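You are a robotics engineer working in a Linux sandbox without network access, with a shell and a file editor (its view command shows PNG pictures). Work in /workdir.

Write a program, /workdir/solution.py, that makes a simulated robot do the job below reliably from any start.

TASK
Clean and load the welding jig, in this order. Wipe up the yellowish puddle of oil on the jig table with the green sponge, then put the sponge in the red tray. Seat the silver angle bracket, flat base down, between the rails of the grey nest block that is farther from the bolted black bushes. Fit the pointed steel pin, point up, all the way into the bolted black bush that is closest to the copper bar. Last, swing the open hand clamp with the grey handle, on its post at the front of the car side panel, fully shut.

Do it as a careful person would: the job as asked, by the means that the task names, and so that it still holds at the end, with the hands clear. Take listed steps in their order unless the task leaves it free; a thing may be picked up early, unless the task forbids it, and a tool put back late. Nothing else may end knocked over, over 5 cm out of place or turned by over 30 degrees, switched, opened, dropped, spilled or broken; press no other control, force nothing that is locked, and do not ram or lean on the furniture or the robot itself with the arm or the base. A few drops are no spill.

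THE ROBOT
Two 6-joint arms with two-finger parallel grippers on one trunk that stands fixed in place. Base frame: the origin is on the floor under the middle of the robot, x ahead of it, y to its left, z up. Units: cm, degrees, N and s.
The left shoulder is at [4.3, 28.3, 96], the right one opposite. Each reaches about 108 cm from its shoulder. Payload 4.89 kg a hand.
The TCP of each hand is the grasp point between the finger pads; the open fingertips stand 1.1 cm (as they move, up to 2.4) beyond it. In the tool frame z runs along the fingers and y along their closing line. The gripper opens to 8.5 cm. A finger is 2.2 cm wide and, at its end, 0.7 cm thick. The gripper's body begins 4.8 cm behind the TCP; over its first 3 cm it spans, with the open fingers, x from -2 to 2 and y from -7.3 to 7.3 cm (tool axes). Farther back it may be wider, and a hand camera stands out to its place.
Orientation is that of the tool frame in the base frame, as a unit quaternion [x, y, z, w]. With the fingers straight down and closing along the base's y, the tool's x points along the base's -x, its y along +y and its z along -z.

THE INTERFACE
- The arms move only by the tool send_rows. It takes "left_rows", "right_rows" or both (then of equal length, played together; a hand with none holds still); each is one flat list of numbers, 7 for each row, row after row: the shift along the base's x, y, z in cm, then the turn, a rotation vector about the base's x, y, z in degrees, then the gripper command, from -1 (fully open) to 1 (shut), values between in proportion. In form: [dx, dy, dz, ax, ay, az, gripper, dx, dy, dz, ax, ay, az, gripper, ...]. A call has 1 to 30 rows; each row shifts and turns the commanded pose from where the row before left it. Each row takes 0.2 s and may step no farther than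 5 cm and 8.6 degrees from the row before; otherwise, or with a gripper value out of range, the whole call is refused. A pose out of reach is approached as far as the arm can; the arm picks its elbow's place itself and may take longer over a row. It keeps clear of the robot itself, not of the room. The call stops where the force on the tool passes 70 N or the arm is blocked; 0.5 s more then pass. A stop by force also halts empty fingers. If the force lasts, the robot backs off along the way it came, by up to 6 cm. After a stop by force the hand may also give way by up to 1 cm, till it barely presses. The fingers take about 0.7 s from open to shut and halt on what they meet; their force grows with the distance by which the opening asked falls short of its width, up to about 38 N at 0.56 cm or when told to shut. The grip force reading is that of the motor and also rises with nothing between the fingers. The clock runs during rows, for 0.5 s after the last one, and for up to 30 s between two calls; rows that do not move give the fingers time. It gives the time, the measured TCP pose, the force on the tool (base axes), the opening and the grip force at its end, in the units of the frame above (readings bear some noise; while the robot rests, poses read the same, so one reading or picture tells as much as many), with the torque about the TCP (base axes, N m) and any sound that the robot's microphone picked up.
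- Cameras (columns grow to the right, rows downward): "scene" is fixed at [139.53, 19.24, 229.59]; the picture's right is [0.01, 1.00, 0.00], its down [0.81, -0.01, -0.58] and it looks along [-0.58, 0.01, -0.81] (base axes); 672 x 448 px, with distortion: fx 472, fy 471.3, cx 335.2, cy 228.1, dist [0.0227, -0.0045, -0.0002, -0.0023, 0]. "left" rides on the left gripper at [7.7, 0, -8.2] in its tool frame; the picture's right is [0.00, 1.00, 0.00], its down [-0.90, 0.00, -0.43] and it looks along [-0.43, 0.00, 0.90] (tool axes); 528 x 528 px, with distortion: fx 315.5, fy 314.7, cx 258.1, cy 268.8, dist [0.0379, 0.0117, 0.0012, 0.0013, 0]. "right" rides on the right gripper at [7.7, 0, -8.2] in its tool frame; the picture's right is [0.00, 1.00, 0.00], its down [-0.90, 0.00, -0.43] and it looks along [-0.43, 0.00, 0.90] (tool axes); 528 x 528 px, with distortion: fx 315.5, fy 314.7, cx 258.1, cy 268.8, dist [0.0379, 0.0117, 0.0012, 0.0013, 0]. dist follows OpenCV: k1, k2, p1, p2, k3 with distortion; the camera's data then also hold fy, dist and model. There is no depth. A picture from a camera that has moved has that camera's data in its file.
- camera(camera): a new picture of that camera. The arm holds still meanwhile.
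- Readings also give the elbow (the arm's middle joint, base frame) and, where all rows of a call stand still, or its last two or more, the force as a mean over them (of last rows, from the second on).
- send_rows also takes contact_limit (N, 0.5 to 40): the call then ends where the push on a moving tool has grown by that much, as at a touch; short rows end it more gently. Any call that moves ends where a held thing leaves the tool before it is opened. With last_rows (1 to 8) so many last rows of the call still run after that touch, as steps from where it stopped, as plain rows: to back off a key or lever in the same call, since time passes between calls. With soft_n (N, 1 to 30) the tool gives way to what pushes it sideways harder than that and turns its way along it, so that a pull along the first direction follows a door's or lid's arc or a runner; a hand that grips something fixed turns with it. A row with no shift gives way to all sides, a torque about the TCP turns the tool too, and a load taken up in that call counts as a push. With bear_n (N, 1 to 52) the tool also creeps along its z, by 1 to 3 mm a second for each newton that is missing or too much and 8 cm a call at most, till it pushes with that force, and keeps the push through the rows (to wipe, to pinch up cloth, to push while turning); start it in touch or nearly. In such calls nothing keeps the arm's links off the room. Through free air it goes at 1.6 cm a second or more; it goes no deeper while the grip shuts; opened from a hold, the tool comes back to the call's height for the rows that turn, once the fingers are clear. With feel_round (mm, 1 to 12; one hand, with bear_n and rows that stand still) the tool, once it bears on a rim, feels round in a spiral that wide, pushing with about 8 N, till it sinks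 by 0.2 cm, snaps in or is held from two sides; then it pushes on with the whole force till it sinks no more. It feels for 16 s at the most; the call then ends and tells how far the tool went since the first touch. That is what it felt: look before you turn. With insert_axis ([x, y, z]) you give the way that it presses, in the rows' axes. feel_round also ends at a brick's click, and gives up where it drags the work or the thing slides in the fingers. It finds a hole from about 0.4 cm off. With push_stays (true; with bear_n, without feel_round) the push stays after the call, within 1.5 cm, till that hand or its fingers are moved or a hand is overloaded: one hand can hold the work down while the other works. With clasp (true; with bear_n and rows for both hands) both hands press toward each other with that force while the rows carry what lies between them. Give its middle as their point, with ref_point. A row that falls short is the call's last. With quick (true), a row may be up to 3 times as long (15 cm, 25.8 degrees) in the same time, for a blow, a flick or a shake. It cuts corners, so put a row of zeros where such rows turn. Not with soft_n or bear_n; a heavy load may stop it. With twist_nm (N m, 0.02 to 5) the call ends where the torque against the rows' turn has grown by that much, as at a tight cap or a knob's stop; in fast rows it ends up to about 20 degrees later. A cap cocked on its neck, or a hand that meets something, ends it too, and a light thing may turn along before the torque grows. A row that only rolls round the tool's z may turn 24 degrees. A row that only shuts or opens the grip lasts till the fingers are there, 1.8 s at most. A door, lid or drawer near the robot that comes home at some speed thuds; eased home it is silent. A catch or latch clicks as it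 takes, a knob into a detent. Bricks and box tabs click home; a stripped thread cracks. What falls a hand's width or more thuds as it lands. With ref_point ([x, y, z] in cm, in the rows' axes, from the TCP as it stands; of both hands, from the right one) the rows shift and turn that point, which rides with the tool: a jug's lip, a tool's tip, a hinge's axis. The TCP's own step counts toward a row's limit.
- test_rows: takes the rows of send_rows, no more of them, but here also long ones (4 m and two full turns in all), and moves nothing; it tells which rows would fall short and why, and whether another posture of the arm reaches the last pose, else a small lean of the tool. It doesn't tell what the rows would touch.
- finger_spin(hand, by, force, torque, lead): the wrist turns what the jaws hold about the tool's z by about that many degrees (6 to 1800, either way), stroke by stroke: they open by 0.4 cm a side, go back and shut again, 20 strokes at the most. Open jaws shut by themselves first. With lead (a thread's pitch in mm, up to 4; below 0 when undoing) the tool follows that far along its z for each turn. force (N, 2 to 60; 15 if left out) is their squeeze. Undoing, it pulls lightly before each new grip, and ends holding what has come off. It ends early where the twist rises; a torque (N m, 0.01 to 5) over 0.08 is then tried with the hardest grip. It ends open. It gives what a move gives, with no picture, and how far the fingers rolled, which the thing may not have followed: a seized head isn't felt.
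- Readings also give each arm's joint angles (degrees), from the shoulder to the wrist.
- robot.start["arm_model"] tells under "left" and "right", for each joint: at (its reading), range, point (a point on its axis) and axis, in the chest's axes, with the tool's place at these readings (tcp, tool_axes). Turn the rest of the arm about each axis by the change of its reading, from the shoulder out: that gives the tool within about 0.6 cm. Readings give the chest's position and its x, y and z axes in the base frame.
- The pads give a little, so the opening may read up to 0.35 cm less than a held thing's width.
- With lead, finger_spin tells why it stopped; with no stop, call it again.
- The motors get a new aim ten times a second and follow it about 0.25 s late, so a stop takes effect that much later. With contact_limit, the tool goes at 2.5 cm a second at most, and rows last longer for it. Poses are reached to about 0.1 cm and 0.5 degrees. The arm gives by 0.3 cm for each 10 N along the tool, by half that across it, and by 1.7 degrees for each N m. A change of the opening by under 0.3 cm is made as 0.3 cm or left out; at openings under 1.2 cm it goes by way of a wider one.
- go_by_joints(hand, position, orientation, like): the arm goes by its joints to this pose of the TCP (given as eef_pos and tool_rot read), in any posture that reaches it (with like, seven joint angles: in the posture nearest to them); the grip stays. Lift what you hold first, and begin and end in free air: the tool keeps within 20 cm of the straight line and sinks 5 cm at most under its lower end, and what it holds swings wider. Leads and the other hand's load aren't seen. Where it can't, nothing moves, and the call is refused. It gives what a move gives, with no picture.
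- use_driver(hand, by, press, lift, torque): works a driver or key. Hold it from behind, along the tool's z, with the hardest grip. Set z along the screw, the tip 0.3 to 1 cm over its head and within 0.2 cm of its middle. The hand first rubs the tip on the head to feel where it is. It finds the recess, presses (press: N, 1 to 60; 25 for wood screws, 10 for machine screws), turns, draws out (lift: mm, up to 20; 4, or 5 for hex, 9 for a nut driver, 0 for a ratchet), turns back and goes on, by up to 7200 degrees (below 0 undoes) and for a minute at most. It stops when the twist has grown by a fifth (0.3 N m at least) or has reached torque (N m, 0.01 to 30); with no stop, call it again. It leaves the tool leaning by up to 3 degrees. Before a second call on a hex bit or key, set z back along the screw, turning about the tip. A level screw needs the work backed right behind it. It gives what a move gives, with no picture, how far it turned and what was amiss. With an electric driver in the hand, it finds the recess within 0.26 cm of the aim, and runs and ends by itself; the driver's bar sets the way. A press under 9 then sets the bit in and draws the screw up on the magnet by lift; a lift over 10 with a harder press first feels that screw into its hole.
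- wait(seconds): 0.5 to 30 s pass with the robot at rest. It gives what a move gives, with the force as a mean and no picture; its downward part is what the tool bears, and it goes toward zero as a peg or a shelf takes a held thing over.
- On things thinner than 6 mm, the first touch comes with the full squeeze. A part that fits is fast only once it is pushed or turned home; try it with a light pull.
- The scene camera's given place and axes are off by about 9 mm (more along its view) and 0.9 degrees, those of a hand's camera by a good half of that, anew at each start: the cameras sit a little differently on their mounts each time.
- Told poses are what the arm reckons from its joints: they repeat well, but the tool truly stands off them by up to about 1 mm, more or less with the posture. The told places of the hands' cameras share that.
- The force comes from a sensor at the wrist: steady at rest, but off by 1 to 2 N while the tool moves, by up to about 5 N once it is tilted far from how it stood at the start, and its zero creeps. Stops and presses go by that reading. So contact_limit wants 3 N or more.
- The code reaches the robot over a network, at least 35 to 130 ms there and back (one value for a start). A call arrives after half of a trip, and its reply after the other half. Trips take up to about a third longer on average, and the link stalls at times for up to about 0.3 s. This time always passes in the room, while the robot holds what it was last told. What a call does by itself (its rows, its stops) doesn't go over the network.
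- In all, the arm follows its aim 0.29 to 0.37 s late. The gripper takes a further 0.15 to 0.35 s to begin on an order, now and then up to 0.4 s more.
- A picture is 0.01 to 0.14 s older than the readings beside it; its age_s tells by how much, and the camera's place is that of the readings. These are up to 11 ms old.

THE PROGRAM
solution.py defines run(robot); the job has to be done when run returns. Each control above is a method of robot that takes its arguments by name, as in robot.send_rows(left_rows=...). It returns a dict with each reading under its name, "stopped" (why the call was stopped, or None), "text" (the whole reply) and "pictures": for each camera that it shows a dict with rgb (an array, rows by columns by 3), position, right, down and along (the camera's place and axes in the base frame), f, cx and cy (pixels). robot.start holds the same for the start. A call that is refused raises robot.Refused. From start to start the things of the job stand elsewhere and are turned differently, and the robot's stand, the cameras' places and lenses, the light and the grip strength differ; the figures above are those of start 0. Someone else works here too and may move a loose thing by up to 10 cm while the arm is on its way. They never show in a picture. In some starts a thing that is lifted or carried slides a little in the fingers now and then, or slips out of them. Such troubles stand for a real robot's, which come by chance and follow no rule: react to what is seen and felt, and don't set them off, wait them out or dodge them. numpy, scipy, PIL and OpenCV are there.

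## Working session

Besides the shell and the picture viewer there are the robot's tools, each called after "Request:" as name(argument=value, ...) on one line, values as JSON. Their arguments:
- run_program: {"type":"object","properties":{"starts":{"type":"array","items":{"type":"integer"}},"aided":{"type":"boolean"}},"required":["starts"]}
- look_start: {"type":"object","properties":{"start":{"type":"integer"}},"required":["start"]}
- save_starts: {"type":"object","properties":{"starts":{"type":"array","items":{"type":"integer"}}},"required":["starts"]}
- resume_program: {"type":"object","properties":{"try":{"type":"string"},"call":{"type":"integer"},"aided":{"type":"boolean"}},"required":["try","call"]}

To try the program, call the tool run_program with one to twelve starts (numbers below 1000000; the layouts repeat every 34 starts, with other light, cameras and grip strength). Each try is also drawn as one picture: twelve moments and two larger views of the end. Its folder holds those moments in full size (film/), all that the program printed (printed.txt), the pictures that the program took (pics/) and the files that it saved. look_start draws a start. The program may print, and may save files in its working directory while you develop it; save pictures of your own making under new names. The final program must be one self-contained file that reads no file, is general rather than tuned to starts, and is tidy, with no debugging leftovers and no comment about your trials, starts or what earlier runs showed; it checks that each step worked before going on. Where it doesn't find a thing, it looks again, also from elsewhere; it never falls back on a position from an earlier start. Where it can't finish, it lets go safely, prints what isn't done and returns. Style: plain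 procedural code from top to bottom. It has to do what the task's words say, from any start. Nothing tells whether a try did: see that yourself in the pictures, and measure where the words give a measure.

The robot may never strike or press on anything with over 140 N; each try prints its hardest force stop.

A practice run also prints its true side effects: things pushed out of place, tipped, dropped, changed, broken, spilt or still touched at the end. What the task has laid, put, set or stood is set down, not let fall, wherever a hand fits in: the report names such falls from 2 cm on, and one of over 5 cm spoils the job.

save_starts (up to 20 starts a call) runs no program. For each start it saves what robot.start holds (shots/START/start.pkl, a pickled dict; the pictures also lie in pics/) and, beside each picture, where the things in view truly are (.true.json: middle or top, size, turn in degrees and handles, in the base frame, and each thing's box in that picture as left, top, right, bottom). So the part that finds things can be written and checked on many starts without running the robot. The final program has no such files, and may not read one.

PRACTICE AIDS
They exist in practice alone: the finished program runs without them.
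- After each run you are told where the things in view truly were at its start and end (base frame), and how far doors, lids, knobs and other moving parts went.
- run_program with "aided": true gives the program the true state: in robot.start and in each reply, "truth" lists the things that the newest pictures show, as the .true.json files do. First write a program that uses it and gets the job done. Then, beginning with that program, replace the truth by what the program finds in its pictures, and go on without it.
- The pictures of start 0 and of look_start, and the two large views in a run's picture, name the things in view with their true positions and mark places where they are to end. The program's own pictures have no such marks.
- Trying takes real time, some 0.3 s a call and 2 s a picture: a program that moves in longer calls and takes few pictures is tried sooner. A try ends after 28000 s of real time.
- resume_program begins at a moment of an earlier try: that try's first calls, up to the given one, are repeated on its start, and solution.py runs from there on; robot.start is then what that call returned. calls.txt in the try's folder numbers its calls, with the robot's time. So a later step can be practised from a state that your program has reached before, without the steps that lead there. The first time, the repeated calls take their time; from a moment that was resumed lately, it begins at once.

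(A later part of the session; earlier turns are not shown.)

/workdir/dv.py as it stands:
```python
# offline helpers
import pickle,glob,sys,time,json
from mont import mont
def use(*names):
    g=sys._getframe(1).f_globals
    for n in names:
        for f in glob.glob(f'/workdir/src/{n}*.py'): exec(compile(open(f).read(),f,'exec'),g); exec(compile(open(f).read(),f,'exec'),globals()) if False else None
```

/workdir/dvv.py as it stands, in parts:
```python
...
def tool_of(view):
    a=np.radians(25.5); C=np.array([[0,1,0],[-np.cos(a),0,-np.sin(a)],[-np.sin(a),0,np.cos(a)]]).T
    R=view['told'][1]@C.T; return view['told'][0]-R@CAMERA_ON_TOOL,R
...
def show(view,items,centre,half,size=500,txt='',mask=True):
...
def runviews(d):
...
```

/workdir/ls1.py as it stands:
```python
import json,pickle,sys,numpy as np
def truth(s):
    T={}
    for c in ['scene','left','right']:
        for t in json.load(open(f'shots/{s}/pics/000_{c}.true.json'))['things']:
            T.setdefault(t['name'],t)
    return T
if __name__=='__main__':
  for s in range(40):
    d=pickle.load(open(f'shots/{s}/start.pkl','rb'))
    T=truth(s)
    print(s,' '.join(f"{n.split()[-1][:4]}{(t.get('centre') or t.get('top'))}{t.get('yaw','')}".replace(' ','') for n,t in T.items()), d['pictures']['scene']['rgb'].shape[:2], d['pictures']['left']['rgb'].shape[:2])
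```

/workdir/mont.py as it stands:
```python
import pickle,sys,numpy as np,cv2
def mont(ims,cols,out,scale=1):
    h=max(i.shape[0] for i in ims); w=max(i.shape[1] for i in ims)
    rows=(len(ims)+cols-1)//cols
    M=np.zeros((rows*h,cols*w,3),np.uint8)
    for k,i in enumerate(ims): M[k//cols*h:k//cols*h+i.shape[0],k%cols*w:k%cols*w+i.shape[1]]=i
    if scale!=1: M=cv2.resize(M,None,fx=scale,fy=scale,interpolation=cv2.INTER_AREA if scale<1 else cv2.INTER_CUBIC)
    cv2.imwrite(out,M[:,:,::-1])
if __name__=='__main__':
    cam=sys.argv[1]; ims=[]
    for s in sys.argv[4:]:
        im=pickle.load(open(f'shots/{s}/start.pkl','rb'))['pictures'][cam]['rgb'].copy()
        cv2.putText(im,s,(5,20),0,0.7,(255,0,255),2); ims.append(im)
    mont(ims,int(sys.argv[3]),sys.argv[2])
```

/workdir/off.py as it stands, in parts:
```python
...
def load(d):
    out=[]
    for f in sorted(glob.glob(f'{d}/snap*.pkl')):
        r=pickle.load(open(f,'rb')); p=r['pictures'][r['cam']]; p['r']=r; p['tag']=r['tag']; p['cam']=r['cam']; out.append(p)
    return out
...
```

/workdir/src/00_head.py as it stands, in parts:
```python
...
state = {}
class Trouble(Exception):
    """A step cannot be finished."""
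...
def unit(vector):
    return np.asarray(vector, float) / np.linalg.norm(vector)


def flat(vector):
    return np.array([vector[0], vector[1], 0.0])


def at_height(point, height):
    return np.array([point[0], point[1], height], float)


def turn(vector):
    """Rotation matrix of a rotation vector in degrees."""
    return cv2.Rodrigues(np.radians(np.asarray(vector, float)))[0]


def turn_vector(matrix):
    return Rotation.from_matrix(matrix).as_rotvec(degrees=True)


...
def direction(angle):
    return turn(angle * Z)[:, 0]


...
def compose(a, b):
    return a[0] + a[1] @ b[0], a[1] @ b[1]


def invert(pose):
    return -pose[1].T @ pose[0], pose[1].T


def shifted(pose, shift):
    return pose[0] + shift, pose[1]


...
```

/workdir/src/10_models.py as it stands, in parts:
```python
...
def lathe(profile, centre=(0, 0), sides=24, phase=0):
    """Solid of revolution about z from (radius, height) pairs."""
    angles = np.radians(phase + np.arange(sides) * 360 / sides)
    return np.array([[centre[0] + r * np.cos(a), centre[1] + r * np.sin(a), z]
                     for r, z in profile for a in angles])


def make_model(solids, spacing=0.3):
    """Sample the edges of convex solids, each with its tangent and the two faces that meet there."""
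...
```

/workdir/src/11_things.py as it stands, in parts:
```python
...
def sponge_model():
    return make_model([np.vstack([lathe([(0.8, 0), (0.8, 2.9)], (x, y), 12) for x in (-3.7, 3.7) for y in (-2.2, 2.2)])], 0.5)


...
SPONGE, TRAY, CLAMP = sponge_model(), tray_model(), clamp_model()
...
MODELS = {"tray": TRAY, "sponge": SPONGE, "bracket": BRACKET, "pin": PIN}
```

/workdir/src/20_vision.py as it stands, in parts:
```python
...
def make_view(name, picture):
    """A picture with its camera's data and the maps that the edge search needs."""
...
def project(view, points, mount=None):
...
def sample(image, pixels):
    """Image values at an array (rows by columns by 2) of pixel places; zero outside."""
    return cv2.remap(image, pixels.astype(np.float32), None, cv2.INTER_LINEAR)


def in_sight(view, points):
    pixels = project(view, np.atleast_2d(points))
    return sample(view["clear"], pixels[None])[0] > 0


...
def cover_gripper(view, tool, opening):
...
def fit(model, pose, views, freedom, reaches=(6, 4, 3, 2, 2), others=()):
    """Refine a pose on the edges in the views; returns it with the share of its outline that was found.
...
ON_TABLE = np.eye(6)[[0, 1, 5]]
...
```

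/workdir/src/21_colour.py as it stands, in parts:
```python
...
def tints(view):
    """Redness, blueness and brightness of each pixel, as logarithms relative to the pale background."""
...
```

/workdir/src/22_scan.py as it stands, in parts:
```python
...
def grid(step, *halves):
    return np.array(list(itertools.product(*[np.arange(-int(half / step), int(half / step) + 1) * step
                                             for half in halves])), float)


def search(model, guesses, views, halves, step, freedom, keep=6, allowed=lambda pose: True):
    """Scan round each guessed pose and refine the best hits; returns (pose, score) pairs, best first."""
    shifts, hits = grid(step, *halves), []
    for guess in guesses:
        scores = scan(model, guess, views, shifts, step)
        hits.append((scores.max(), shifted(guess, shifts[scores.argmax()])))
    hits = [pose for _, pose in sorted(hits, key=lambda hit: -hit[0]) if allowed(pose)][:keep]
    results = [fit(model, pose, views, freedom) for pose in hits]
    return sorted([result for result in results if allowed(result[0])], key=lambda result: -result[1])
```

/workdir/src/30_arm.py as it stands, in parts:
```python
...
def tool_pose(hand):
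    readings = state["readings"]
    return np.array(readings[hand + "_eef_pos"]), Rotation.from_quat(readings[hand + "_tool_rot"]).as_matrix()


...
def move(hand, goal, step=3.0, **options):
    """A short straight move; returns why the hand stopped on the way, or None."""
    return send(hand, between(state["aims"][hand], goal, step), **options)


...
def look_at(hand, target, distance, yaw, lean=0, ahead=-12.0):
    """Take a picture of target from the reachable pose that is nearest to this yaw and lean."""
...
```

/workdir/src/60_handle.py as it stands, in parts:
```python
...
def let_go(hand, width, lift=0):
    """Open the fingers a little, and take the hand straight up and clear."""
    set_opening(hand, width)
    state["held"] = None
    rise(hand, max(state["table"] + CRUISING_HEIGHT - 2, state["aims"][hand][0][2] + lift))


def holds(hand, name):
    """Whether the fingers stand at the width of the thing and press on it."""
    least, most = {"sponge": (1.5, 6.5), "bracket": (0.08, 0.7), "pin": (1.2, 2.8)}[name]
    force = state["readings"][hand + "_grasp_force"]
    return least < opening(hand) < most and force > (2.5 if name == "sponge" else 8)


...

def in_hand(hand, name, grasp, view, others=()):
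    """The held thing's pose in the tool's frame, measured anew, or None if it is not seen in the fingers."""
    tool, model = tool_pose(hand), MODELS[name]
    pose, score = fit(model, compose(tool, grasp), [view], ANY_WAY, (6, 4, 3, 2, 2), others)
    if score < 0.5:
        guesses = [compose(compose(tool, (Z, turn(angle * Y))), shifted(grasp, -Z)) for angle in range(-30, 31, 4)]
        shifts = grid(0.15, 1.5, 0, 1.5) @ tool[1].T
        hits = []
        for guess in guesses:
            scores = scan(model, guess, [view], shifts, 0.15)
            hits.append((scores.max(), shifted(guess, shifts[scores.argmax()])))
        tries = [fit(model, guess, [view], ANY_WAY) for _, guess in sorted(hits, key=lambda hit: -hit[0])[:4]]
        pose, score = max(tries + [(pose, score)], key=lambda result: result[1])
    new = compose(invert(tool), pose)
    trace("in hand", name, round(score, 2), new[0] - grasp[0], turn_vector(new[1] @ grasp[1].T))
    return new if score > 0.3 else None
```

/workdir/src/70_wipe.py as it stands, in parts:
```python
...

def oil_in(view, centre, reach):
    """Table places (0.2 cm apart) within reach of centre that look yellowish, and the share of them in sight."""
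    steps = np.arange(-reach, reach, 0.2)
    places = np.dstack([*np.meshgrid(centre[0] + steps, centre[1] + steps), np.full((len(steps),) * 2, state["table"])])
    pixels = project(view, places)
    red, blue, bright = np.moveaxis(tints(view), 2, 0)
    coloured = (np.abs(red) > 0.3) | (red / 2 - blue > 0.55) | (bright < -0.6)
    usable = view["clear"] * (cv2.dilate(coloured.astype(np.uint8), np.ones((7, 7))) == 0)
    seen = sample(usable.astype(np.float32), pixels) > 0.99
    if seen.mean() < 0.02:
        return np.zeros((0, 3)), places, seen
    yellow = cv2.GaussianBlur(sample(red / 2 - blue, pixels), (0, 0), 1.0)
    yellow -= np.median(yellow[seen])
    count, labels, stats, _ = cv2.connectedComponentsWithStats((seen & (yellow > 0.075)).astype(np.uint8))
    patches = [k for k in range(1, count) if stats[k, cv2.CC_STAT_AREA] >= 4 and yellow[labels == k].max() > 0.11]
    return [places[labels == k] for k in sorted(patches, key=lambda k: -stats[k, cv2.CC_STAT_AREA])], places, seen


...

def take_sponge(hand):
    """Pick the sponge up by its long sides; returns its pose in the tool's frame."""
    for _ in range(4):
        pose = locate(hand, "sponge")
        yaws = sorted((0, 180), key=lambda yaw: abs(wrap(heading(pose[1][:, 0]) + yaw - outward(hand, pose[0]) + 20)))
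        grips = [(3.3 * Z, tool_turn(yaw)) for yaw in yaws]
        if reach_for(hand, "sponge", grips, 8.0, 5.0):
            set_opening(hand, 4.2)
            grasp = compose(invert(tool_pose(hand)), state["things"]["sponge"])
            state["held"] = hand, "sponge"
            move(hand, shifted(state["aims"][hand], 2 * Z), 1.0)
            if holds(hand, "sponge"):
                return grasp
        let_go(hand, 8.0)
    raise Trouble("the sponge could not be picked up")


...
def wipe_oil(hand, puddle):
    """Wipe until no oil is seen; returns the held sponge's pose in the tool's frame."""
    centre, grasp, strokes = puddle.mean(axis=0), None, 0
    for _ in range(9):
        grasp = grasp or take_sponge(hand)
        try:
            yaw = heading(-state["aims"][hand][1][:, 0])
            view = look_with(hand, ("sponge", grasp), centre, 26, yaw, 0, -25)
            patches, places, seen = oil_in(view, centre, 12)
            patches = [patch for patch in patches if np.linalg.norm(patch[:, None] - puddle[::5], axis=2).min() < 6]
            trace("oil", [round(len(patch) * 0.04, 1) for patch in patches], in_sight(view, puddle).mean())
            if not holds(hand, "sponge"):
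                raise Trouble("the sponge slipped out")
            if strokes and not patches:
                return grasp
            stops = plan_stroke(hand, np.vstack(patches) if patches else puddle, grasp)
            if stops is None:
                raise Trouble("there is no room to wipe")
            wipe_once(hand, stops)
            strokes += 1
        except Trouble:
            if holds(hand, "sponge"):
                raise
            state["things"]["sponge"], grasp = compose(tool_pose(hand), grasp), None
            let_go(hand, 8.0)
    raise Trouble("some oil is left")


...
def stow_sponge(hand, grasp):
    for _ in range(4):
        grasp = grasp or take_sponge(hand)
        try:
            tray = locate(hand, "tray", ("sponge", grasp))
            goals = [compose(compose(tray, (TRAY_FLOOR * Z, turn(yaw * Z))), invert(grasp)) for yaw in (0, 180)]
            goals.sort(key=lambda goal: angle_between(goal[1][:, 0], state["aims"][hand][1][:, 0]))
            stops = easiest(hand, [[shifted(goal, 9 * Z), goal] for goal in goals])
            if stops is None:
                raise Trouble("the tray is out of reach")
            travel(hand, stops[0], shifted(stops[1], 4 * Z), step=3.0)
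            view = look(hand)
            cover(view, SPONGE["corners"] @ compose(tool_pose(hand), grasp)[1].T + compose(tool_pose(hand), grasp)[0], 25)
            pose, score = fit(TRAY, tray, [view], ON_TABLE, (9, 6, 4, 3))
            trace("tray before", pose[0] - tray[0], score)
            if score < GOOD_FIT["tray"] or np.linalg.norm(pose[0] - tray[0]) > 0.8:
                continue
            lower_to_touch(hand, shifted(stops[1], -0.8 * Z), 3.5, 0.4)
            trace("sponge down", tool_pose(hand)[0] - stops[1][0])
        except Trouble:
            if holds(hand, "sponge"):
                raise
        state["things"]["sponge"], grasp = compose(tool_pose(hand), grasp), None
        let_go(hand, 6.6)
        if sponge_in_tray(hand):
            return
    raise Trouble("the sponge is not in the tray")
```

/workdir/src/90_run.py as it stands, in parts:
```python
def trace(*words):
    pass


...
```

```bash
cd /workdir && cat > t13.py <<'E'
from dv import *
use('00')
np.set_printoptions(precision=2,suppress=True,linewidth=200)
log=pickle.load(open(sys.argv[1]+'/log.pkl','rb'))
last=None
for i,(n,k,r) in enumerate(log):
    if n!='send_rows' or 'right_rows' not in k: continue
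    p=np.array(r['right_eef_pos']); R=Rotation.from_quat(r['right_tool_rot']).as_matrix(); q=np.array(r['right_joint angles'])
    rows=np.reshape(k['right_rows'],(-1,7)).sum(0)
    if last and i in eval(sys.argv[2]): print(i,'cmd',rows[:3],rows[3:6],'got',p-last[0],turn_vector(R@last[1].T),'dq',q-last[2])
    last=p,R,q
E
python3 t13.py runs/007_start28 "list(range(76,98))+list(range(118,130))"
```

```text
76 cmd [11.1  21.04  5.25] [ 0.24 -0.24  0.27] got [10.98 21.07  5.19] [-0.08 -0.08 -0.  ] dq [ 27.1   1.1   0.  -15.8 -14.5   0.   27.2]
78 cmd [ 0.08 -0.11 -0.62] [-0.71  0.06 -0.02] got [ 0.12 -0.12 -0.54] [-0.49 -0.   -0.  ] dq [0.2 0.7 0.  0.  0.8 0.5 0.1]
80 cmd [-0.01  0.06 -0.01] [ 0.66 -0.09  0.11] got [ 0.    0.09 -0.07] [ 0.57 -0.08  0.  ] dq [-0.2  0.1  0.   0.   0.1 -0.5 -0.2]
82 cmd [-0.02 -0.02  0.06] [-0.39 -0.01  0.2 ] got [ 0.02 -0.01  0.07] [-0.57  0.08  0.57] dq [ 0.2  0.   0.   0.   0.   0.5 -0.2]
84 cmd [-0.02 -0.04 -0.06] [ 0.02  0.12 -0.35] got [-0.01 -0.11 -0.07] [ 0.08 -0.08 -0.57] dq [-0.1  0.   0.   0.   0.1  0.   0.3]
85 cmd [ 0.    0.   -2.13] [0. 0. 0.] got [ 0.03 -0.01 -0.38] [0. 0. 0.] dq [0.  0.4 0.  0.1 0.6 0.  0. ]
86 cmd [0.   0.   0.58] [0. 0. 0.] got [-0.12  0.02  0.59] [0. 0. 0.] dq [ 0.  -0.7  0.   0.  -0.8  0.   0. ]
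88 cmd [ 0.05  0.04 -0.2 ] [ 0.33  0.14 -0.06] got [ 0.09  0.07 -0.19] [0.49 0.   0.  ] dq [-0.1  0.3  0.   0.   0.3 -0.5 -0.1]
90 cmd [-0.03  0.    0.07] [-0.53  0.11  0.13] got [0.   0.01 0.05] [-0.49 -0.    0.08] dq [ 0.2  0.   0.  -0.1 -0.1  0.5  0.2]
92 cmd [-0.01 -0.   -0.01] [-0.12  0.14  0.35] got [ 0.01 -0.01 -0.03] [0.08 0.41 0.49] dq [ 0.   0.1  0.  -0.3 -0.6  0.  -0.5]
94 cmd [-0.02 -0.02 -0.04] [-0.32 -0.35 -0.42] got [-0.08  0.03 -0.02] [-0.56 -0.41 -0.49] dq [ 0.2 -0.1  0.   0.4  0.8  0.5  0.7]
95 cmd [ 0.    0.   -2.17] [ 0.  0. -0.] got [ 0.01 -0.03 -1.49] [0. 0. 0.] dq [0.  1.7 0.  0.4 2.1 0.  0. ]
96 cmd [0. 0. 0.] [0. 0. 0.] got [0.   0.   0.01] [0. 0. 0.] dq [0. 0. 0. 0. 0. 0. 0.]
97 cmd [0.   0.   3.35] [ 0.  0. -0.] got [ 0.05 -0.02  3.32] [ 0.08 -0.08  0.  ] dq [ 0.  -3.7  0.  -1.  -4.6  0.   0. ]
118 cmd [ 5.   -0.06  0.  ] [-0. -0. -0.] got [ 5.09 -0.03 -0.06] [-0.11  0.   -0.04] dq [ 4.6  3.3  0.  -5.3  1.3  1.4  5.4]
120 cmd [-0.06  0.01 -2.06] [0.15 1.1  0.  ] got [-0.12 -0.01 -2.03] [0.22 0.83 0.07] dq [ 0.2  2.   0.  -0.2  1.1  0.8 -0.1]
122 cmd [0.03 0.04 0.12] [ 0.33 -0.36 -0.  ] got [0.01 0.03 0.1 ] [ 0.47 -0.47  0.05] dq [-0.2  0.   0.   0.  -0.2 -0.7  0. ]
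124 cmd [ 0.06  0.01 -0.02] [-0.06  0.14  0.  ] got [ 0.13 -0.03 -0.02] [0. 0. 0.] dq [ 0.1  0.1  0.  -0.2  0.1  0.   0.1]
126 cmd [-0.08  0.05  0.  ] [-0.06  0.1   0.  ] got [-0.1   0.12 -0.05] [ 0.04  0.47 -0.11] dq [ 0.1 -0.2  0.   0.1 -0.4  0.5  0. ]
127 cmd [ 0.    0.   -1.64] [0. 0. 0.] got [ 0.03  0.01 -1.53] [0. 0. 0.] dq [0.  1.8 0.  0.  1.7 0.  0. ]
128 cmd [ 0.   0.  -2.4] [ 0. -0. -0.] got [-0.01 -0.05 -2.04] [-0.19 -0.58  0.18] dq [-0.2  2.5  0.   0.   2.9 -0.6 -0.1]
129 cmd [0. 0. 0.] [0. 0. 0.] got [-0.02  0.    0.  ] [ 0.04  0.11 -0.11] dq [0.  0.  0.  0.1 0.  0.  0. ]
```

```bash
cd /workdir && cat > t14.py <<'E'
from dv import *
use('00','10','11','2','30'); exec(open('dvv.py').read())
ims=[]
for d in('runs/007_start1','runs/007_start28'):
    V=runviews(d); state['mounts']=pickle.load(open(d+'/state.pkl','rb'))['mounts']
    for i in (3,11,12,13):
        v=V[i]; t=v['truth']['scouring sponge']; print(t)
        p=(at_height(t['centre'],71),turn(t['yaw']*Z))
        if t['size'][0]<t['size'][1]: p=p[0],p[1]@turn(90*Z)
        dist=np.linalg.norm(p[0]-v['told'][0]); ims.append(show(v,[(SPONGE,p)],p[0]+1.5*Z,7*315/dist,400,mask=False))
mont(ims,4,'v/a.png')
E
python3 t14.py | head -1
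```

```text
{'name': 'scouring sponge', 'centre': [53.7, -12.7, 72.6], 'corners': [[59.0, -13.8, 71.3], [52.7, -7.4, 71.3], [48.5, -11.7, 71.3], [54.8, -18.0, 73.9]], 'top_z': 74.2}Traceback (most recent call last):
  File "/workdir/t14.py", line 8, in <module>
    p=(at_height(t['centre'],71),turn(t['yaw']*Z))
                                      ~^^^^^^^
KeyError: 'yaw'
```

View /workdir/v/a.png

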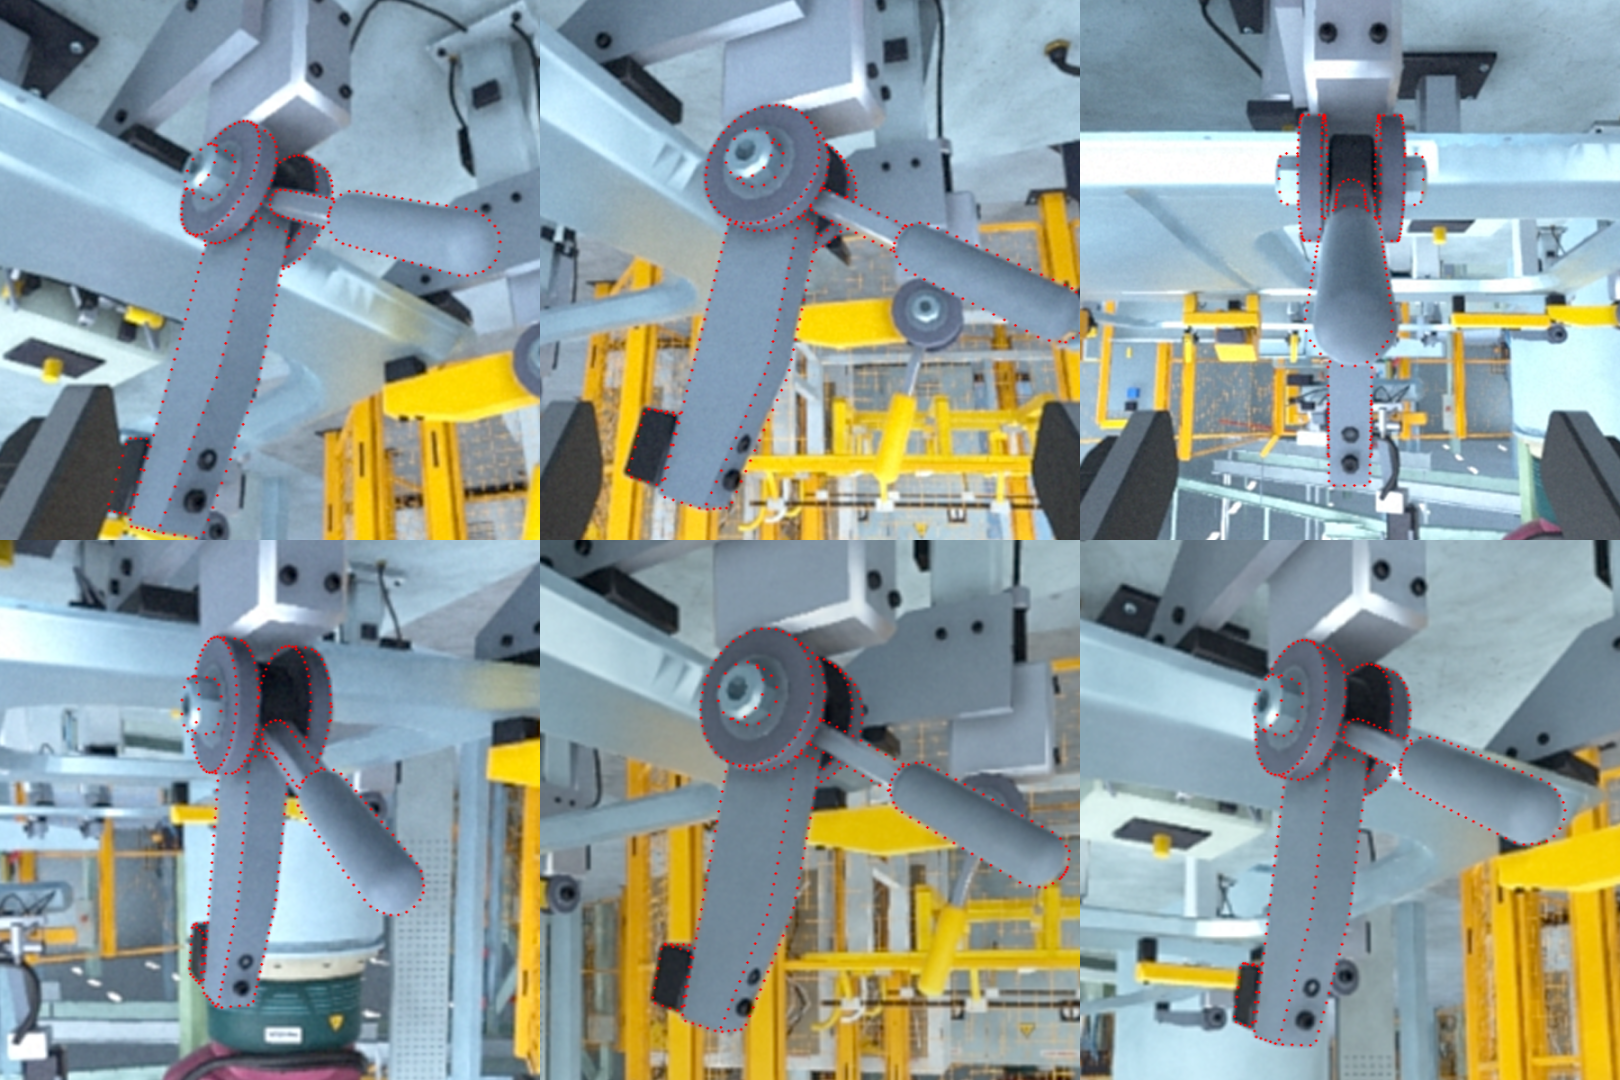

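```bash
cd /workdir && cat > t14.py <<'E'
from dv import *
use('00','10','11','2','30'); exec(open('dvv.py').read())
VS=[]
for d,yaw in(('runs/007_start1',-45),('runs/007_start28',90)):
    V=runviews(d); m=pickle.load(open(d+'/state.pkl','rb'))['mounts']
    for i in (3,4,11,12,13):
        v=V[i]; t=v['truth'].get('scouring sponge'); v['m']=m
        if t: VS.append((v,(at_height(t['centre'],71),turn(yaw*Z))))
def mk(a,b,h,r): return make_model([np.vstack([lathe([(r, 0), (r, h)], (x, y), 12) for x in (r-a, a-r) for y in (r-b, b-r)])], 0.5)
res=[]
for a,b,h,r in itertools.product((4.5,4.65,4.8),(3,3.15,3.3),(2.9,3.05,3.2),(.4,.8,1.1)):
    M=mk(a,b,h,r); sc=[];er=[]
    for v,p in VS:
        state['mounts']=v['m']; q,s=fit(M,p,[v],ON_TABLE); sc.append(s); er.append(np.linalg.norm(q[0]-p[0]))
    res.append((np.mean(sc),np.min(sc),np.mean(er),a,b,h,r))
for r in sorted(res)[::-1][:6]: print(np.round(r,2))
M=mk(*max(res)[3:]); ims=[]
for v,p in VS:
    state['mounts']=v['m']; dist=np.linalg.norm(p[0]-v['told'][0]); ims.append(show(v,[(M,p)],p[0]+1.5*Z,7*315/dist,300,mask=False))
mont(ims,5,'v/a.png')
E
python3 t14.py
```

```text
[0.72 0.4  0.08 4.8  3.3  2.9  0.8 ]
[0.69 0.62 0.11 4.8  3.3  3.05 0.8 ]
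[0.69 0.36 0.07 4.8  3.3  2.9  1.1 ]
[0.69 0.5  0.09 4.65 3.3  2.9  0.8 ]
[0.67 0.54 0.07 4.65 3.3  3.05 0.8 ]
[0.66 0.5  0.07 4.8  3.3  3.05 1.1 ]
```

```bash
cd /workdir && sed -i 's/lathe(\[(0.8, 0), (0.8, 2.9)\], (x, y), 12) for x in (-3.7, 3.7) for y in (-2.2, 2.2)/lathe([(0.8, 0), (0.8, 3.0)], (x, y), 12) for x in (-4, 4) for y in (-2.5, 2.5)/' src/11_things.py && cat > t15.py <<'E'
from dv import *
import ls1
use('00','10','11','2','30'); exec(open('dvv.py').read())
for s in range(40):
    d=pickle.load(open(f'shots/{s}/start.pkl','rb')); T=ls1.truth(s)
    t=T['front middle hand clamp']; U=unit(t['axis']); V=np.cross(Z,U); dot=at_height(t['pivot'],71)+28*U-11*V
    row=[]
    for c in('scene','left','right'):
        v=make_view(c,d['pictures'][c])
        if c!='scene': cover_gripper(v,tool_of(v),8.5)
        P=dot+U-18*V+grid(.4,10,10,0)
        if not in_sight(v,P).mean()>.8: continue
        tt=sample(tints(v),project(v,P)[None])[0]; y=tt[:,0]/2-tt[:,1]
        ok=(tt[:,0]<.3)&(tt[:,2]>-.6)&in_sight(v,P); tt=tt[ok]; y=y[ok]
        bg=np.median(tt,0); top=np.argsort(-y)[:130]; o=np.median(tt[top],0)-bg
        row.append(f"{c[0]} bg{bg} oil{o} y={o[0]/2-o[1]:.2f}")
    print(s,' | '.join(row))
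E
python3 t15.py
```

```text
0 s bg[-0.01 -0.03 -0.04] oil[-0.   -0.21 -0.2 ] y=0.21 | l bg[ 0.02 -0.03  0.08] oil[-0.01 -0.17 -0.12] y=0.17
1 s bg[-0.01 -0.03  0.01] oil[-0.02 -0.2  -0.18] y=0.19 | l bg[ 0.03 -0.03  0.1 ] oil[-0.01 -0.14 -0.09] y=0.14 | r bg[ 0.   -0.01  0.  ] oil[-0.01 -0.11 -0.1 ] y=0.10
2 s bg[ 0.   -0.03  0.03] oil[-0.01 -0.2  -0.14] y=0.20 | l bg[ 0.02 -0.02  0.07] oil[-0.   -0.16 -0.09] y=0.16 | r bg[-0.   -0.03  0.01] oil[-0.01 -0.17 -0.11] y=0.17
3 s bg[ 0.   -0.03  0.03] oil[-0.02 -0.21 -0.14] y=0.20 | l bg[ 0.02 -0.01  0.11] oil[ 0.01 -0.16 -0.09] y=0.16 | r bg[ 0.   -0.02  0.01] oil[ 0.   -0.16 -0.1 ] y=0.16
4 s bg[-0.01 -0.03 -0.03] oil[-0.   -0.2  -0.16] y=0.20 | l bg[ 0.02 -0.02  0.11] oil[-0.01 -0.17 -0.11] y=0.17 | r bg[-0.   -0.03  0.  ] oil[-0.01 -0.18 -0.12] y=0.18
5 s bg[-0.01 -0.03 -0.02] oil[-0.01 -0.21 -0.21] y=0.20 | l bg[ 0.03 -0.02  0.11] oil[-0.   -0.17 -0.09] y=0.17 | r bg[ 0.   -0.03  0.01] oil[-0.01 -0.18 -0.1 ] y=0.17
6 s bg[-0.02 -0.01 -0.09] oil[-0.   -0.2  -0.19] y=0.20 | l bg[ 0.02 -0.03  0.07] oil[ 0.   -0.17 -0.12] y=0.17 | r bg[-0.   -0.03  0.  ] oil[ 0.   -0.17 -0.12] y=0.17
7 s bg[-0.01 -0.03 -0.04] oil[-0.01 -0.2  -0.19] y=0.19 | l bg[ 0.02 -0.03  0.1 ] oil[-0.   -0.17 -0.12] y=0.17 | r bg[-0.   -0.03 -0.01] oil[ 0.   -0.17 -0.14] y=0.17
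8 s bg[-0.01 -0.02 -0.01] oil[-0.03 -0.18 -0.15] y=0.16 | l bg[ 0.03 -0.03  0.09] oil[-0.01 -0.13 -0.09] y=0.13 | r bg[-0.04 -0.01 -0.09] oil[-0.04 -0.2  -0.16] y=0.18
9 s bg[-0.   -0.02 -0.  ] oil[-0.02 -0.18 -0.14] y=0.17 | l bg[ 0.02 -0.03  0.07] oil[-0.01 -0.15 -0.11] y=0.15 | r bg[-0. -0.  0.] oil[-0.02 -0.07 -0.09] y=0.06
10 s bg[-0.03 -0.03 -0.05] oil[-0.   -0.21 -0.2 ] y=0.21 | l bg[ 0.02 -0.03  0.08] oil[-0.   -0.18 -0.12] y=0.18 | r bg[-0.   -0.03  0.  ] oil[ 0.   -0.18 -0.14] y=0.18
11 s bg[-0.02 -0.02 -0.09] oil[-0.01 -0.19 -0.14] y=0.18 | l bg[ 0.03 -0.02  0.08] oil[-0.01 -0.16 -0.1 ] y=0.15 | r bg[ 0.   -0.03 -0.01] oil[-0.01 -0.16 -0.1 ] y=0.16
12 s bg[-0.02 -0.01 -0.09] oil[-0.03 -0.21 -0.19] y=0.20 | l bg[ 0.02 -0.02  0.08] oil[-0.   -0.16 -0.09] y=0.16 | r bg[-0.   -0.02  0.02] oil[-0.01 -0.17 -0.1 ] y=0.17
13 s bg[-0.01 -0.03  0.  ] oil[-0.   -0.2  -0.19] y=0.20 | l bg[ 0.02 -0.03  0.08] oil[-0.   -0.17 -0.1 ] y=0.16 | r bg[-0.   -0.03 -0.02] oil[-0.   -0.17 -0.14] y=0.17
14 s bg[-0.01 -0.03 -0.05] oil[-0.   -0.19 -0.2 ] y=0.19 | l bg[ 0.02 -0.03  0.13] oil[ 0.   -0.16 -0.1 ] y=0.16 | r bg[ 0.   -0.03  0.01] oil[ 0.   -0.16 -0.11] y=0.17
15 s bg[-0.01 -0.02 -0.07] oil[-0.03 -0.21 -0.16] y=0.20 | l bg[ 0.03 -0.02  0.09] oil[ 0.   -0.15 -0.09] y=0.16 | r bg[-0.02 -0.03 -0.07] oil[-0.03 -0.22 -0.2 ] y=0.21
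16 s bg[ 0.01 -0.04  0.08] oil[-0.01 -0.19 -0.14] y=0.19 | l bg[ 0.03 -0.02  0.08] oil[-0.   -0.16 -0.09] y=0.16 | r bg[-0.   -0.02 -0.  ] oil[-0.01 -0.17 -0.1 ] y=0.16
17 s bg[-0.01 -0.04  0.01] oil[-0.   -0.2  -0.19] y=0.20 | l bg[ 0.02 -0.02  0.06] oil[-0.01 -0.18 -0.12] y=0.17 | r bg[-0.   -0.03 -0.01] oil[-0.   -0.18 -0.13] y=0.18
18 s bg[-0.01 -0.02  0.02] oil[-0.02 -0.19 -0.19] y=0.18 | l bg[ 0.03 -0.03  0.09] oil[-0.01 -0.14 -0.09] y=0.14 | r bg[ 0.   -0.02  0.  ] oil[-0.01 -0.15 -0.11] y=0.14
19 s bg[-0.01 -0.03 -0.04] oil[-0.01 -0.2  -0.13] y=0.19 | l bg[ 0.03 -0.02  0.1 ] oil[-0.   -0.15 -0.08] y=0.15 | r bg[ 0.   -0.03  0.03] oil[-0.   -0.16 -0.09] y=0.16
20 s bg[-0.01 -0.02  0.07] oil[-0.01 -0.18 -0.17] y=0.18 | l bg[ 0.02 -0.02  0.07] oil[-0.01 -0.16 -0.11] y=0.16 | r bg[-0.03 -0.02 -0.07] oil[-0.03 -0.21 -0.17] y=0.20
21 s bg[-0.01 -0.02 -0.05] oil[-0.02 -0.21 -0.16] y=0.20 | l bg[ 0.02 -0.01  0.08] oil[-0.   -0.17 -0.09] y=0.17 | r bg[ 0.   -0.02 -0.  ] oil[-0.   -0.17 -0.11] y=0.17
22 s bg[-0.01 -0.04 -0.03] oil[ 0.   -0.2  -0.17] y=0.20 | l bg[ 0.02 -0.02  0.1 ] oil[-0.   -0.18 -0.13] y=0.18 | r bg[-0.   -0.02 -0.02] oil[-0.   -0.19 -0.14] y=0.19
23 s bg[-0.01 -0.03 -0.02] oil[-0.02 -0.19 -0.16] y=0.18 | l bg[ 0.02 -0.02  0.09] oil[-0.01 -0.15 -0.1 ] y=0.15 | r bg[-0.   -0.01  0.  ] oil[-0.01 -0.16 -0.12] y=0.16
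24 s bg[-0.01 -0.03 -0.04] oil[ 0.   -0.2  -0.17] y=0.20 | l bg[ 0.02 -0.02  0.12] oil[-0.   -0.18 -0.1 ] y=0.17
25 s bg[ 0.   -0.03 -0.02] oil[-0.01 -0.2  -0.16] y=0.19 | l bg[ 0.02 -0.02  0.09] oil[-0.01 -0.16 -0.1 ] y=0.16 | r bg[-0.   -0.02 -0.  ] oil[-0.01 -0.17 -0.12] y=0.17
26 s bg[-0.01 -0.03 -0.01] oil[-0.   -0.2  -0.18] y=0.20 | l bg[ 0.02 -0.02  0.1 ] oil[-0.01 -0.17 -0.11] y=0.17 | r bg[-0.01 -0.03 -0.01] oil[-0.   -0.18 -0.12] y=0.18
27 s bg[-0.   -0.03 -0.02] oil[-0.03 -0.2  -0.17] y=0.19 | l bg[ 0.02 -0.02  0.08] oil[-0.01 -0.17 -0.11] y=0.16 | r bg[-0.   -0.01 -0.01] oil[-0.01 -0.18 -0.12] y=0.17
28 s bg[-0.   -0.03  0.06] oil[-0.02 -0.21 -0.17] y=0.20 | r bg[ 0.02 -0.01  0.06] oil[-0.01 -0.17 -0.1 ] y=0.16
29 s bg[-0.01 -0.03  0.01] oil[-0.02 -0.18 -0.16] y=0.18 | l bg[ 0.03 -0.03  0.08] oil[-0.01 -0.14 -0.11] y=0.14
30 s bg[-0.02 -0.02 -0.09] oil[-0.02 -0.2  -0.18] y=0.19 | r bg[ 0.02 -0.05  0.04] oil[-0.01 -0.09 -0.09] y=0.09
31 s bg[ 0.   -0.04  0.05] oil[-0.01 -0.19 -0.14] y=0.19 | l bg[ 0.03 -0.03  0.1 ] oil[-0.01 -0.16 -0.1 ] y=0.16 | r bg[ 0.   -0.01 -0.03] oil[-0.01 -0.16 -0.11] y=0.16
32 s bg[-0.01 -0.04 -0.03] oil[-0.01 -0.21 -0.19] y=0.20 | l bg[ 0.02 -0.02  0.07] oil[-0.01 -0.16 -0.11] y=0.16 | r bg[ 0.   -0.01 -0.  ] oil[-0.   -0.17 -0.11] y=0.17
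33 s bg[ 0.   -0.01  0.05] oil[-0.01 -0.19 -0.14] y=0.19 | l bg[ 0.03 -0.02  0.08] oil[-0.   -0.16 -0.1 ] y=0.16 | r bg[-0.   -0.02 -0.  ] oil[-0.   -0.16 -0.1 ] y=0.16
34 s bg[-0.   -0.04  0.04] oil[ 0.   -0.18 -0.15] y=0.19 | l bg[ 0.02 -0.02  0.06] oil[-0.   -0.16 -0.11] y=0.16
35 s bg[-0.01 -0.03 -0.04] oil[-0.02 -0.19 -0.15] y=0.18 | l bg[ 0.03 -0.02  0.09] oil[-0.   -0.16 -0.1 ] y=0.16 | r bg[-0.03 -0.03 -0.1 ] oil[-0.02 -0.22 -0.18] y=0.20
36 s bg[-0.01 -0.02 -0.03] oil[-0.02 -0.2  -0.15] y=0.19 | l bg[ 0.03 -0.02  0.1 ] oil[-0.   -0.16 -0.09] y=0.16 | r bg[ 0.   -0.02  0.  ] oil[-0.01 -0.17 -0.11] y=0.16
37 s bg[-0.01  0.01 -0.01] oil[-0.01 -0.18 -0.14] y=0.18 | l bg[ 0.03 -0.03  0.1 ] oil[-0.01 -0.15 -0.09] y=0.14 | r bg[ 0.   -0.01  0.01] oil[-0.01 -0.15 -0.11] y=0.15
38 s bg[ 0.01 -0.04  0.1 ] oil[-0.   -0.19 -0.17] y=0.19 | l bg[ 0.03 -0.03  0.1 ] oil[-0.01 -0.16 -0.11] y=0.15 | r bg[-0.   -0.03  0.01] oil[-0.01 -0.16 -0.13] y=0.16
39 s bg[-0.01 -0.03  0.01] oil[-0.03 -0.21 -0.17] y=0.20 | l bg[ 0.02 -0.02  0.09] oil[ 0.01 -0.15 -0.08] y=0.15 | r bg[-0.02  0.02 -0.1 ] oil[-0.03 -0.22 -0.17] y=0.20
```

```bash
cd /workdir && python3 - <<'E'
import re
def sub(path,a,b,new):
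    s=open(path).read(); i=s.index(a); j=s.index(b,i) if b else len(s)
    open(path,'w').write(s[:i]+new+s[j:])

sub('src/70_wipe.py','def oil_in','def take_sponge','''def above_surroundings(values, seen):
    """A map less its median over the 15 cm round each place."""
    filled = np.where(seen, values - np.median(values[seen]), 0)
    coarse = np.clip(filled[::5, ::5] * 250 + 128, 0, 255).astype(np.uint8)
    surroundings = (cv2.medianBlur(coarse, 15).astype(np.float32) - 128) / 250
    return cv2.GaussianBlur(filled - cv2.resize(surroundings, filled.shape[::-1]), (0, 0), 1.0)


def oil_in(view, centre, reach):
    """Patches within reach of centre that are yellower and darker than the table, as places 0.2 cm apart."""
    steps = np.arange(-reach, reach, 0.2)
    places = np.dstack([*np.meshgrid(centre[0] + steps, centre[1] + steps), np.full((len(steps),) * 2, state["table"])])
    pixels = project(view, places)
    red, blue, bright = np.moveaxis(tints(view), 2, 0)
    coloured = (np.abs(red) > 0.2) | (blue < -0.5) | (bright < -0.6)
    usable = view["clear"] * (cv2.dilate(coloured.astype(np.uint8), np.ones((7, 7))) == 0)
    seen = sample(usable.astype(np.float32), pixels) > 0.99
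    if seen.mean() < 0.02:
        return []
    yellower = above_surroundings(sample(red / 2 - blue, pixels), seen)
    darker = above_surroundings(sample(-blue - bright, pixels), seen)
    oily = np.minimum(yellower, darker / 1.3)
    count, labels, stats, _ = cv2.connectedComponentsWithStats((seen & (oily > 0.06)).astype(np.uint8))
    return [places[labels == k] for k in range(1, count)
            if stats[k, cv2.CC_STAT_AREA] >= 5 and np.percentile(oily[labels == k], 75) > 0.085]


def find_puddle(hand, views):
    """The largest oily patch in the front strip of the table."""
    for attempt in range(3):
        patches = [patch for view in views for patch in oil_in(view, state["strip"][1], 55)
                   if 100 < len(patch) < 3500 and np.ptp(patch, axis=0).max() < 18
                   and abs((patch.mean(axis=0) - state["strip"][1]) @ direction(state["back"])) < 16]
        trace("patches", [(patch.mean(axis=0)[:2].round(1).tolist(), round(len(patch) * 0.04)) for patch in patches])
        if patches:
            return max(patches, key=len)
        views = [look_at(hand, place, 40, state["back"] + 30 * attempt, 15 * attempt, -15) for place in state["strip"]]
    raise Trouble("the puddle of oil was not found")


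''')
s=open('src/70_wipe.py').read()
s=s.replace('''            patches, places, seen = oil_in(view, centre, 12)
            patches = [patch for patch in patches if np.linalg.norm(patch[:, None] - puddle[::5], axis=2).min() < 6]
''','''            patches = [patch for patch in oil_in(view, centre, 14)
                       if np.linalg.norm(patch[:, None] - puddle[::5], axis=2).min() < 6]
''')
s=s.replace('grips, 8.0, 5.0','grips, 8.4, 5.0').replace('let_go(hand, 8.0)','let_go(hand, 8.4)').replace('let_go(hand, 6.6)','let_go(hand, 7.0)')
open('src/70_wipe.py','w').write(s)

sub('src/60_handle.py','def in_hand',None,'''def in_hand(hand, name, grasp, view):
    """The held thing's pose in the tool's frame: as before unless it has slid; None if it has slipped out."""
    if not holds(hand, name):
        return None
    tool, model = tool_pose(hand), MODELS[name]
    before = compose(tool, grasp)
    between_pads = [np.r_[tool[1][:, 0], 0, 0, 0], np.r_[tool[1][:, 2], 0, 0, 0], np.r_[0, 0, 0, tool[1][:, 1]]]
    pose, score = fit(model, before, [view], between_pads)
    if score < 0.52:
        guesses = [compose(compose(tool, (Z, turn(angle * Y))), shifted(grasp, -Z)) for angle in range(-36, 37, 4)]
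        shifts = grid(0.15, 1.8, 0, 1.8) @ tool[1].T
        found = search(model, guesses, [view], shifts, 0.15, between_pads, 4)
        pose, score = max(found + [(pose, score)], key=lambda result: result[1])
    slide, twist = pose[0] - before[0], turn_vector(pose[1] @ before[1].T)
    trace("in hand", name, round(score, 2), slide @ tool[1], twist @ tool[1])
    if score < 0.3 or (np.linalg.norm(slide) < 0.15 and np.linalg.norm(twist) < 1.5):
        return grasp
    return compose(invert(tool), pose)


def line_up(hand, grasp, wanted):
    """Bring the held thing to a pose, and correct the small error with which the arm settles there."""
    move(hand, compose(wanted, invert(grasp)), 1.0)
    for _ in range(8):
        miss = flat(wanted[0] - compose(tool_pose(hand), grasp)[0])
        if np.linalg.norm(miss) < 0.035:
            break
        move(hand, shifted(state["aims"][hand], 0.7 * miss))
    trace("lined up", _, miss)


def spiral(step):
    """Sideways nudges that try the middle twice and then ever wider rings round it."""
    rings = [ring * step * direction(angle + 45 * ring) for ring in (1, 2) for angle in range(0, 360, 90 // ring)]
    return [np.zeros(3)] * 2 + rings
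''')

# search takes the shifts themselves
s=open('src/22_scan.py').read()
s=s.replace('def search(model, guesses, views, halves, step,','def search(model, guesses, views, shifts, step,').replace('    shifts, hits = grid(step, *halves), []\n','    hits = []\n')
open('src/22_scan.py','w').write(s)
for f in ('src/40_survey.py','src/50_find.py','src/80_clamp.py'):
    s=open(f).read()
    s=re.sub(r'(search\([^\n]*?), \(([^()]*)\), ([0-9.]+),',r'\1, grid(\3, \2), \3,',s)
    open(f,'w').write(s)
E
grep -n "search(" src/*.py
```

```text
src/22_scan.py:45:def search(model, guesses, views, shifts, step, freedom, keep=6, allowed=lambda pose: True):
src/40_survey.py:76:    return search(NEST, guesses, near, grid(0.4, 0, 0, 0), 0.4, ON_TABLE, keep=3)[0]
src/40_survey.py:104:        pose, score = search(BUSH, guesses, near, grid(0.25, 2, 2, 0), 0.25, ON_TABLE, keep=3)[0]
src/50_find.py:44:                results += search(model, guesses, [view], grid(0.5, reach, reach, 0), 0.5, ON_TABLE, keep=3)[:1]
src/50_find.py:59:        for pose, _ in search(model, poses, [view], grid(0.4, 6, 6, 0), 0.4, ON_TABLE, 8, lambda pose: free_standing(model, pose))[:3]:
src/60_handle.py:96:        found = search(model, guesses, [view], shifts, 0.15, between_pads, 4)
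src/80_clamp.py:31:    found = search(CLAMP, guesses, [view], grid(0.75, 4.5, 4.5, 4.5), 0.75, SHIFTING, 12, lambda pose: grey_handle(pose, view))
```

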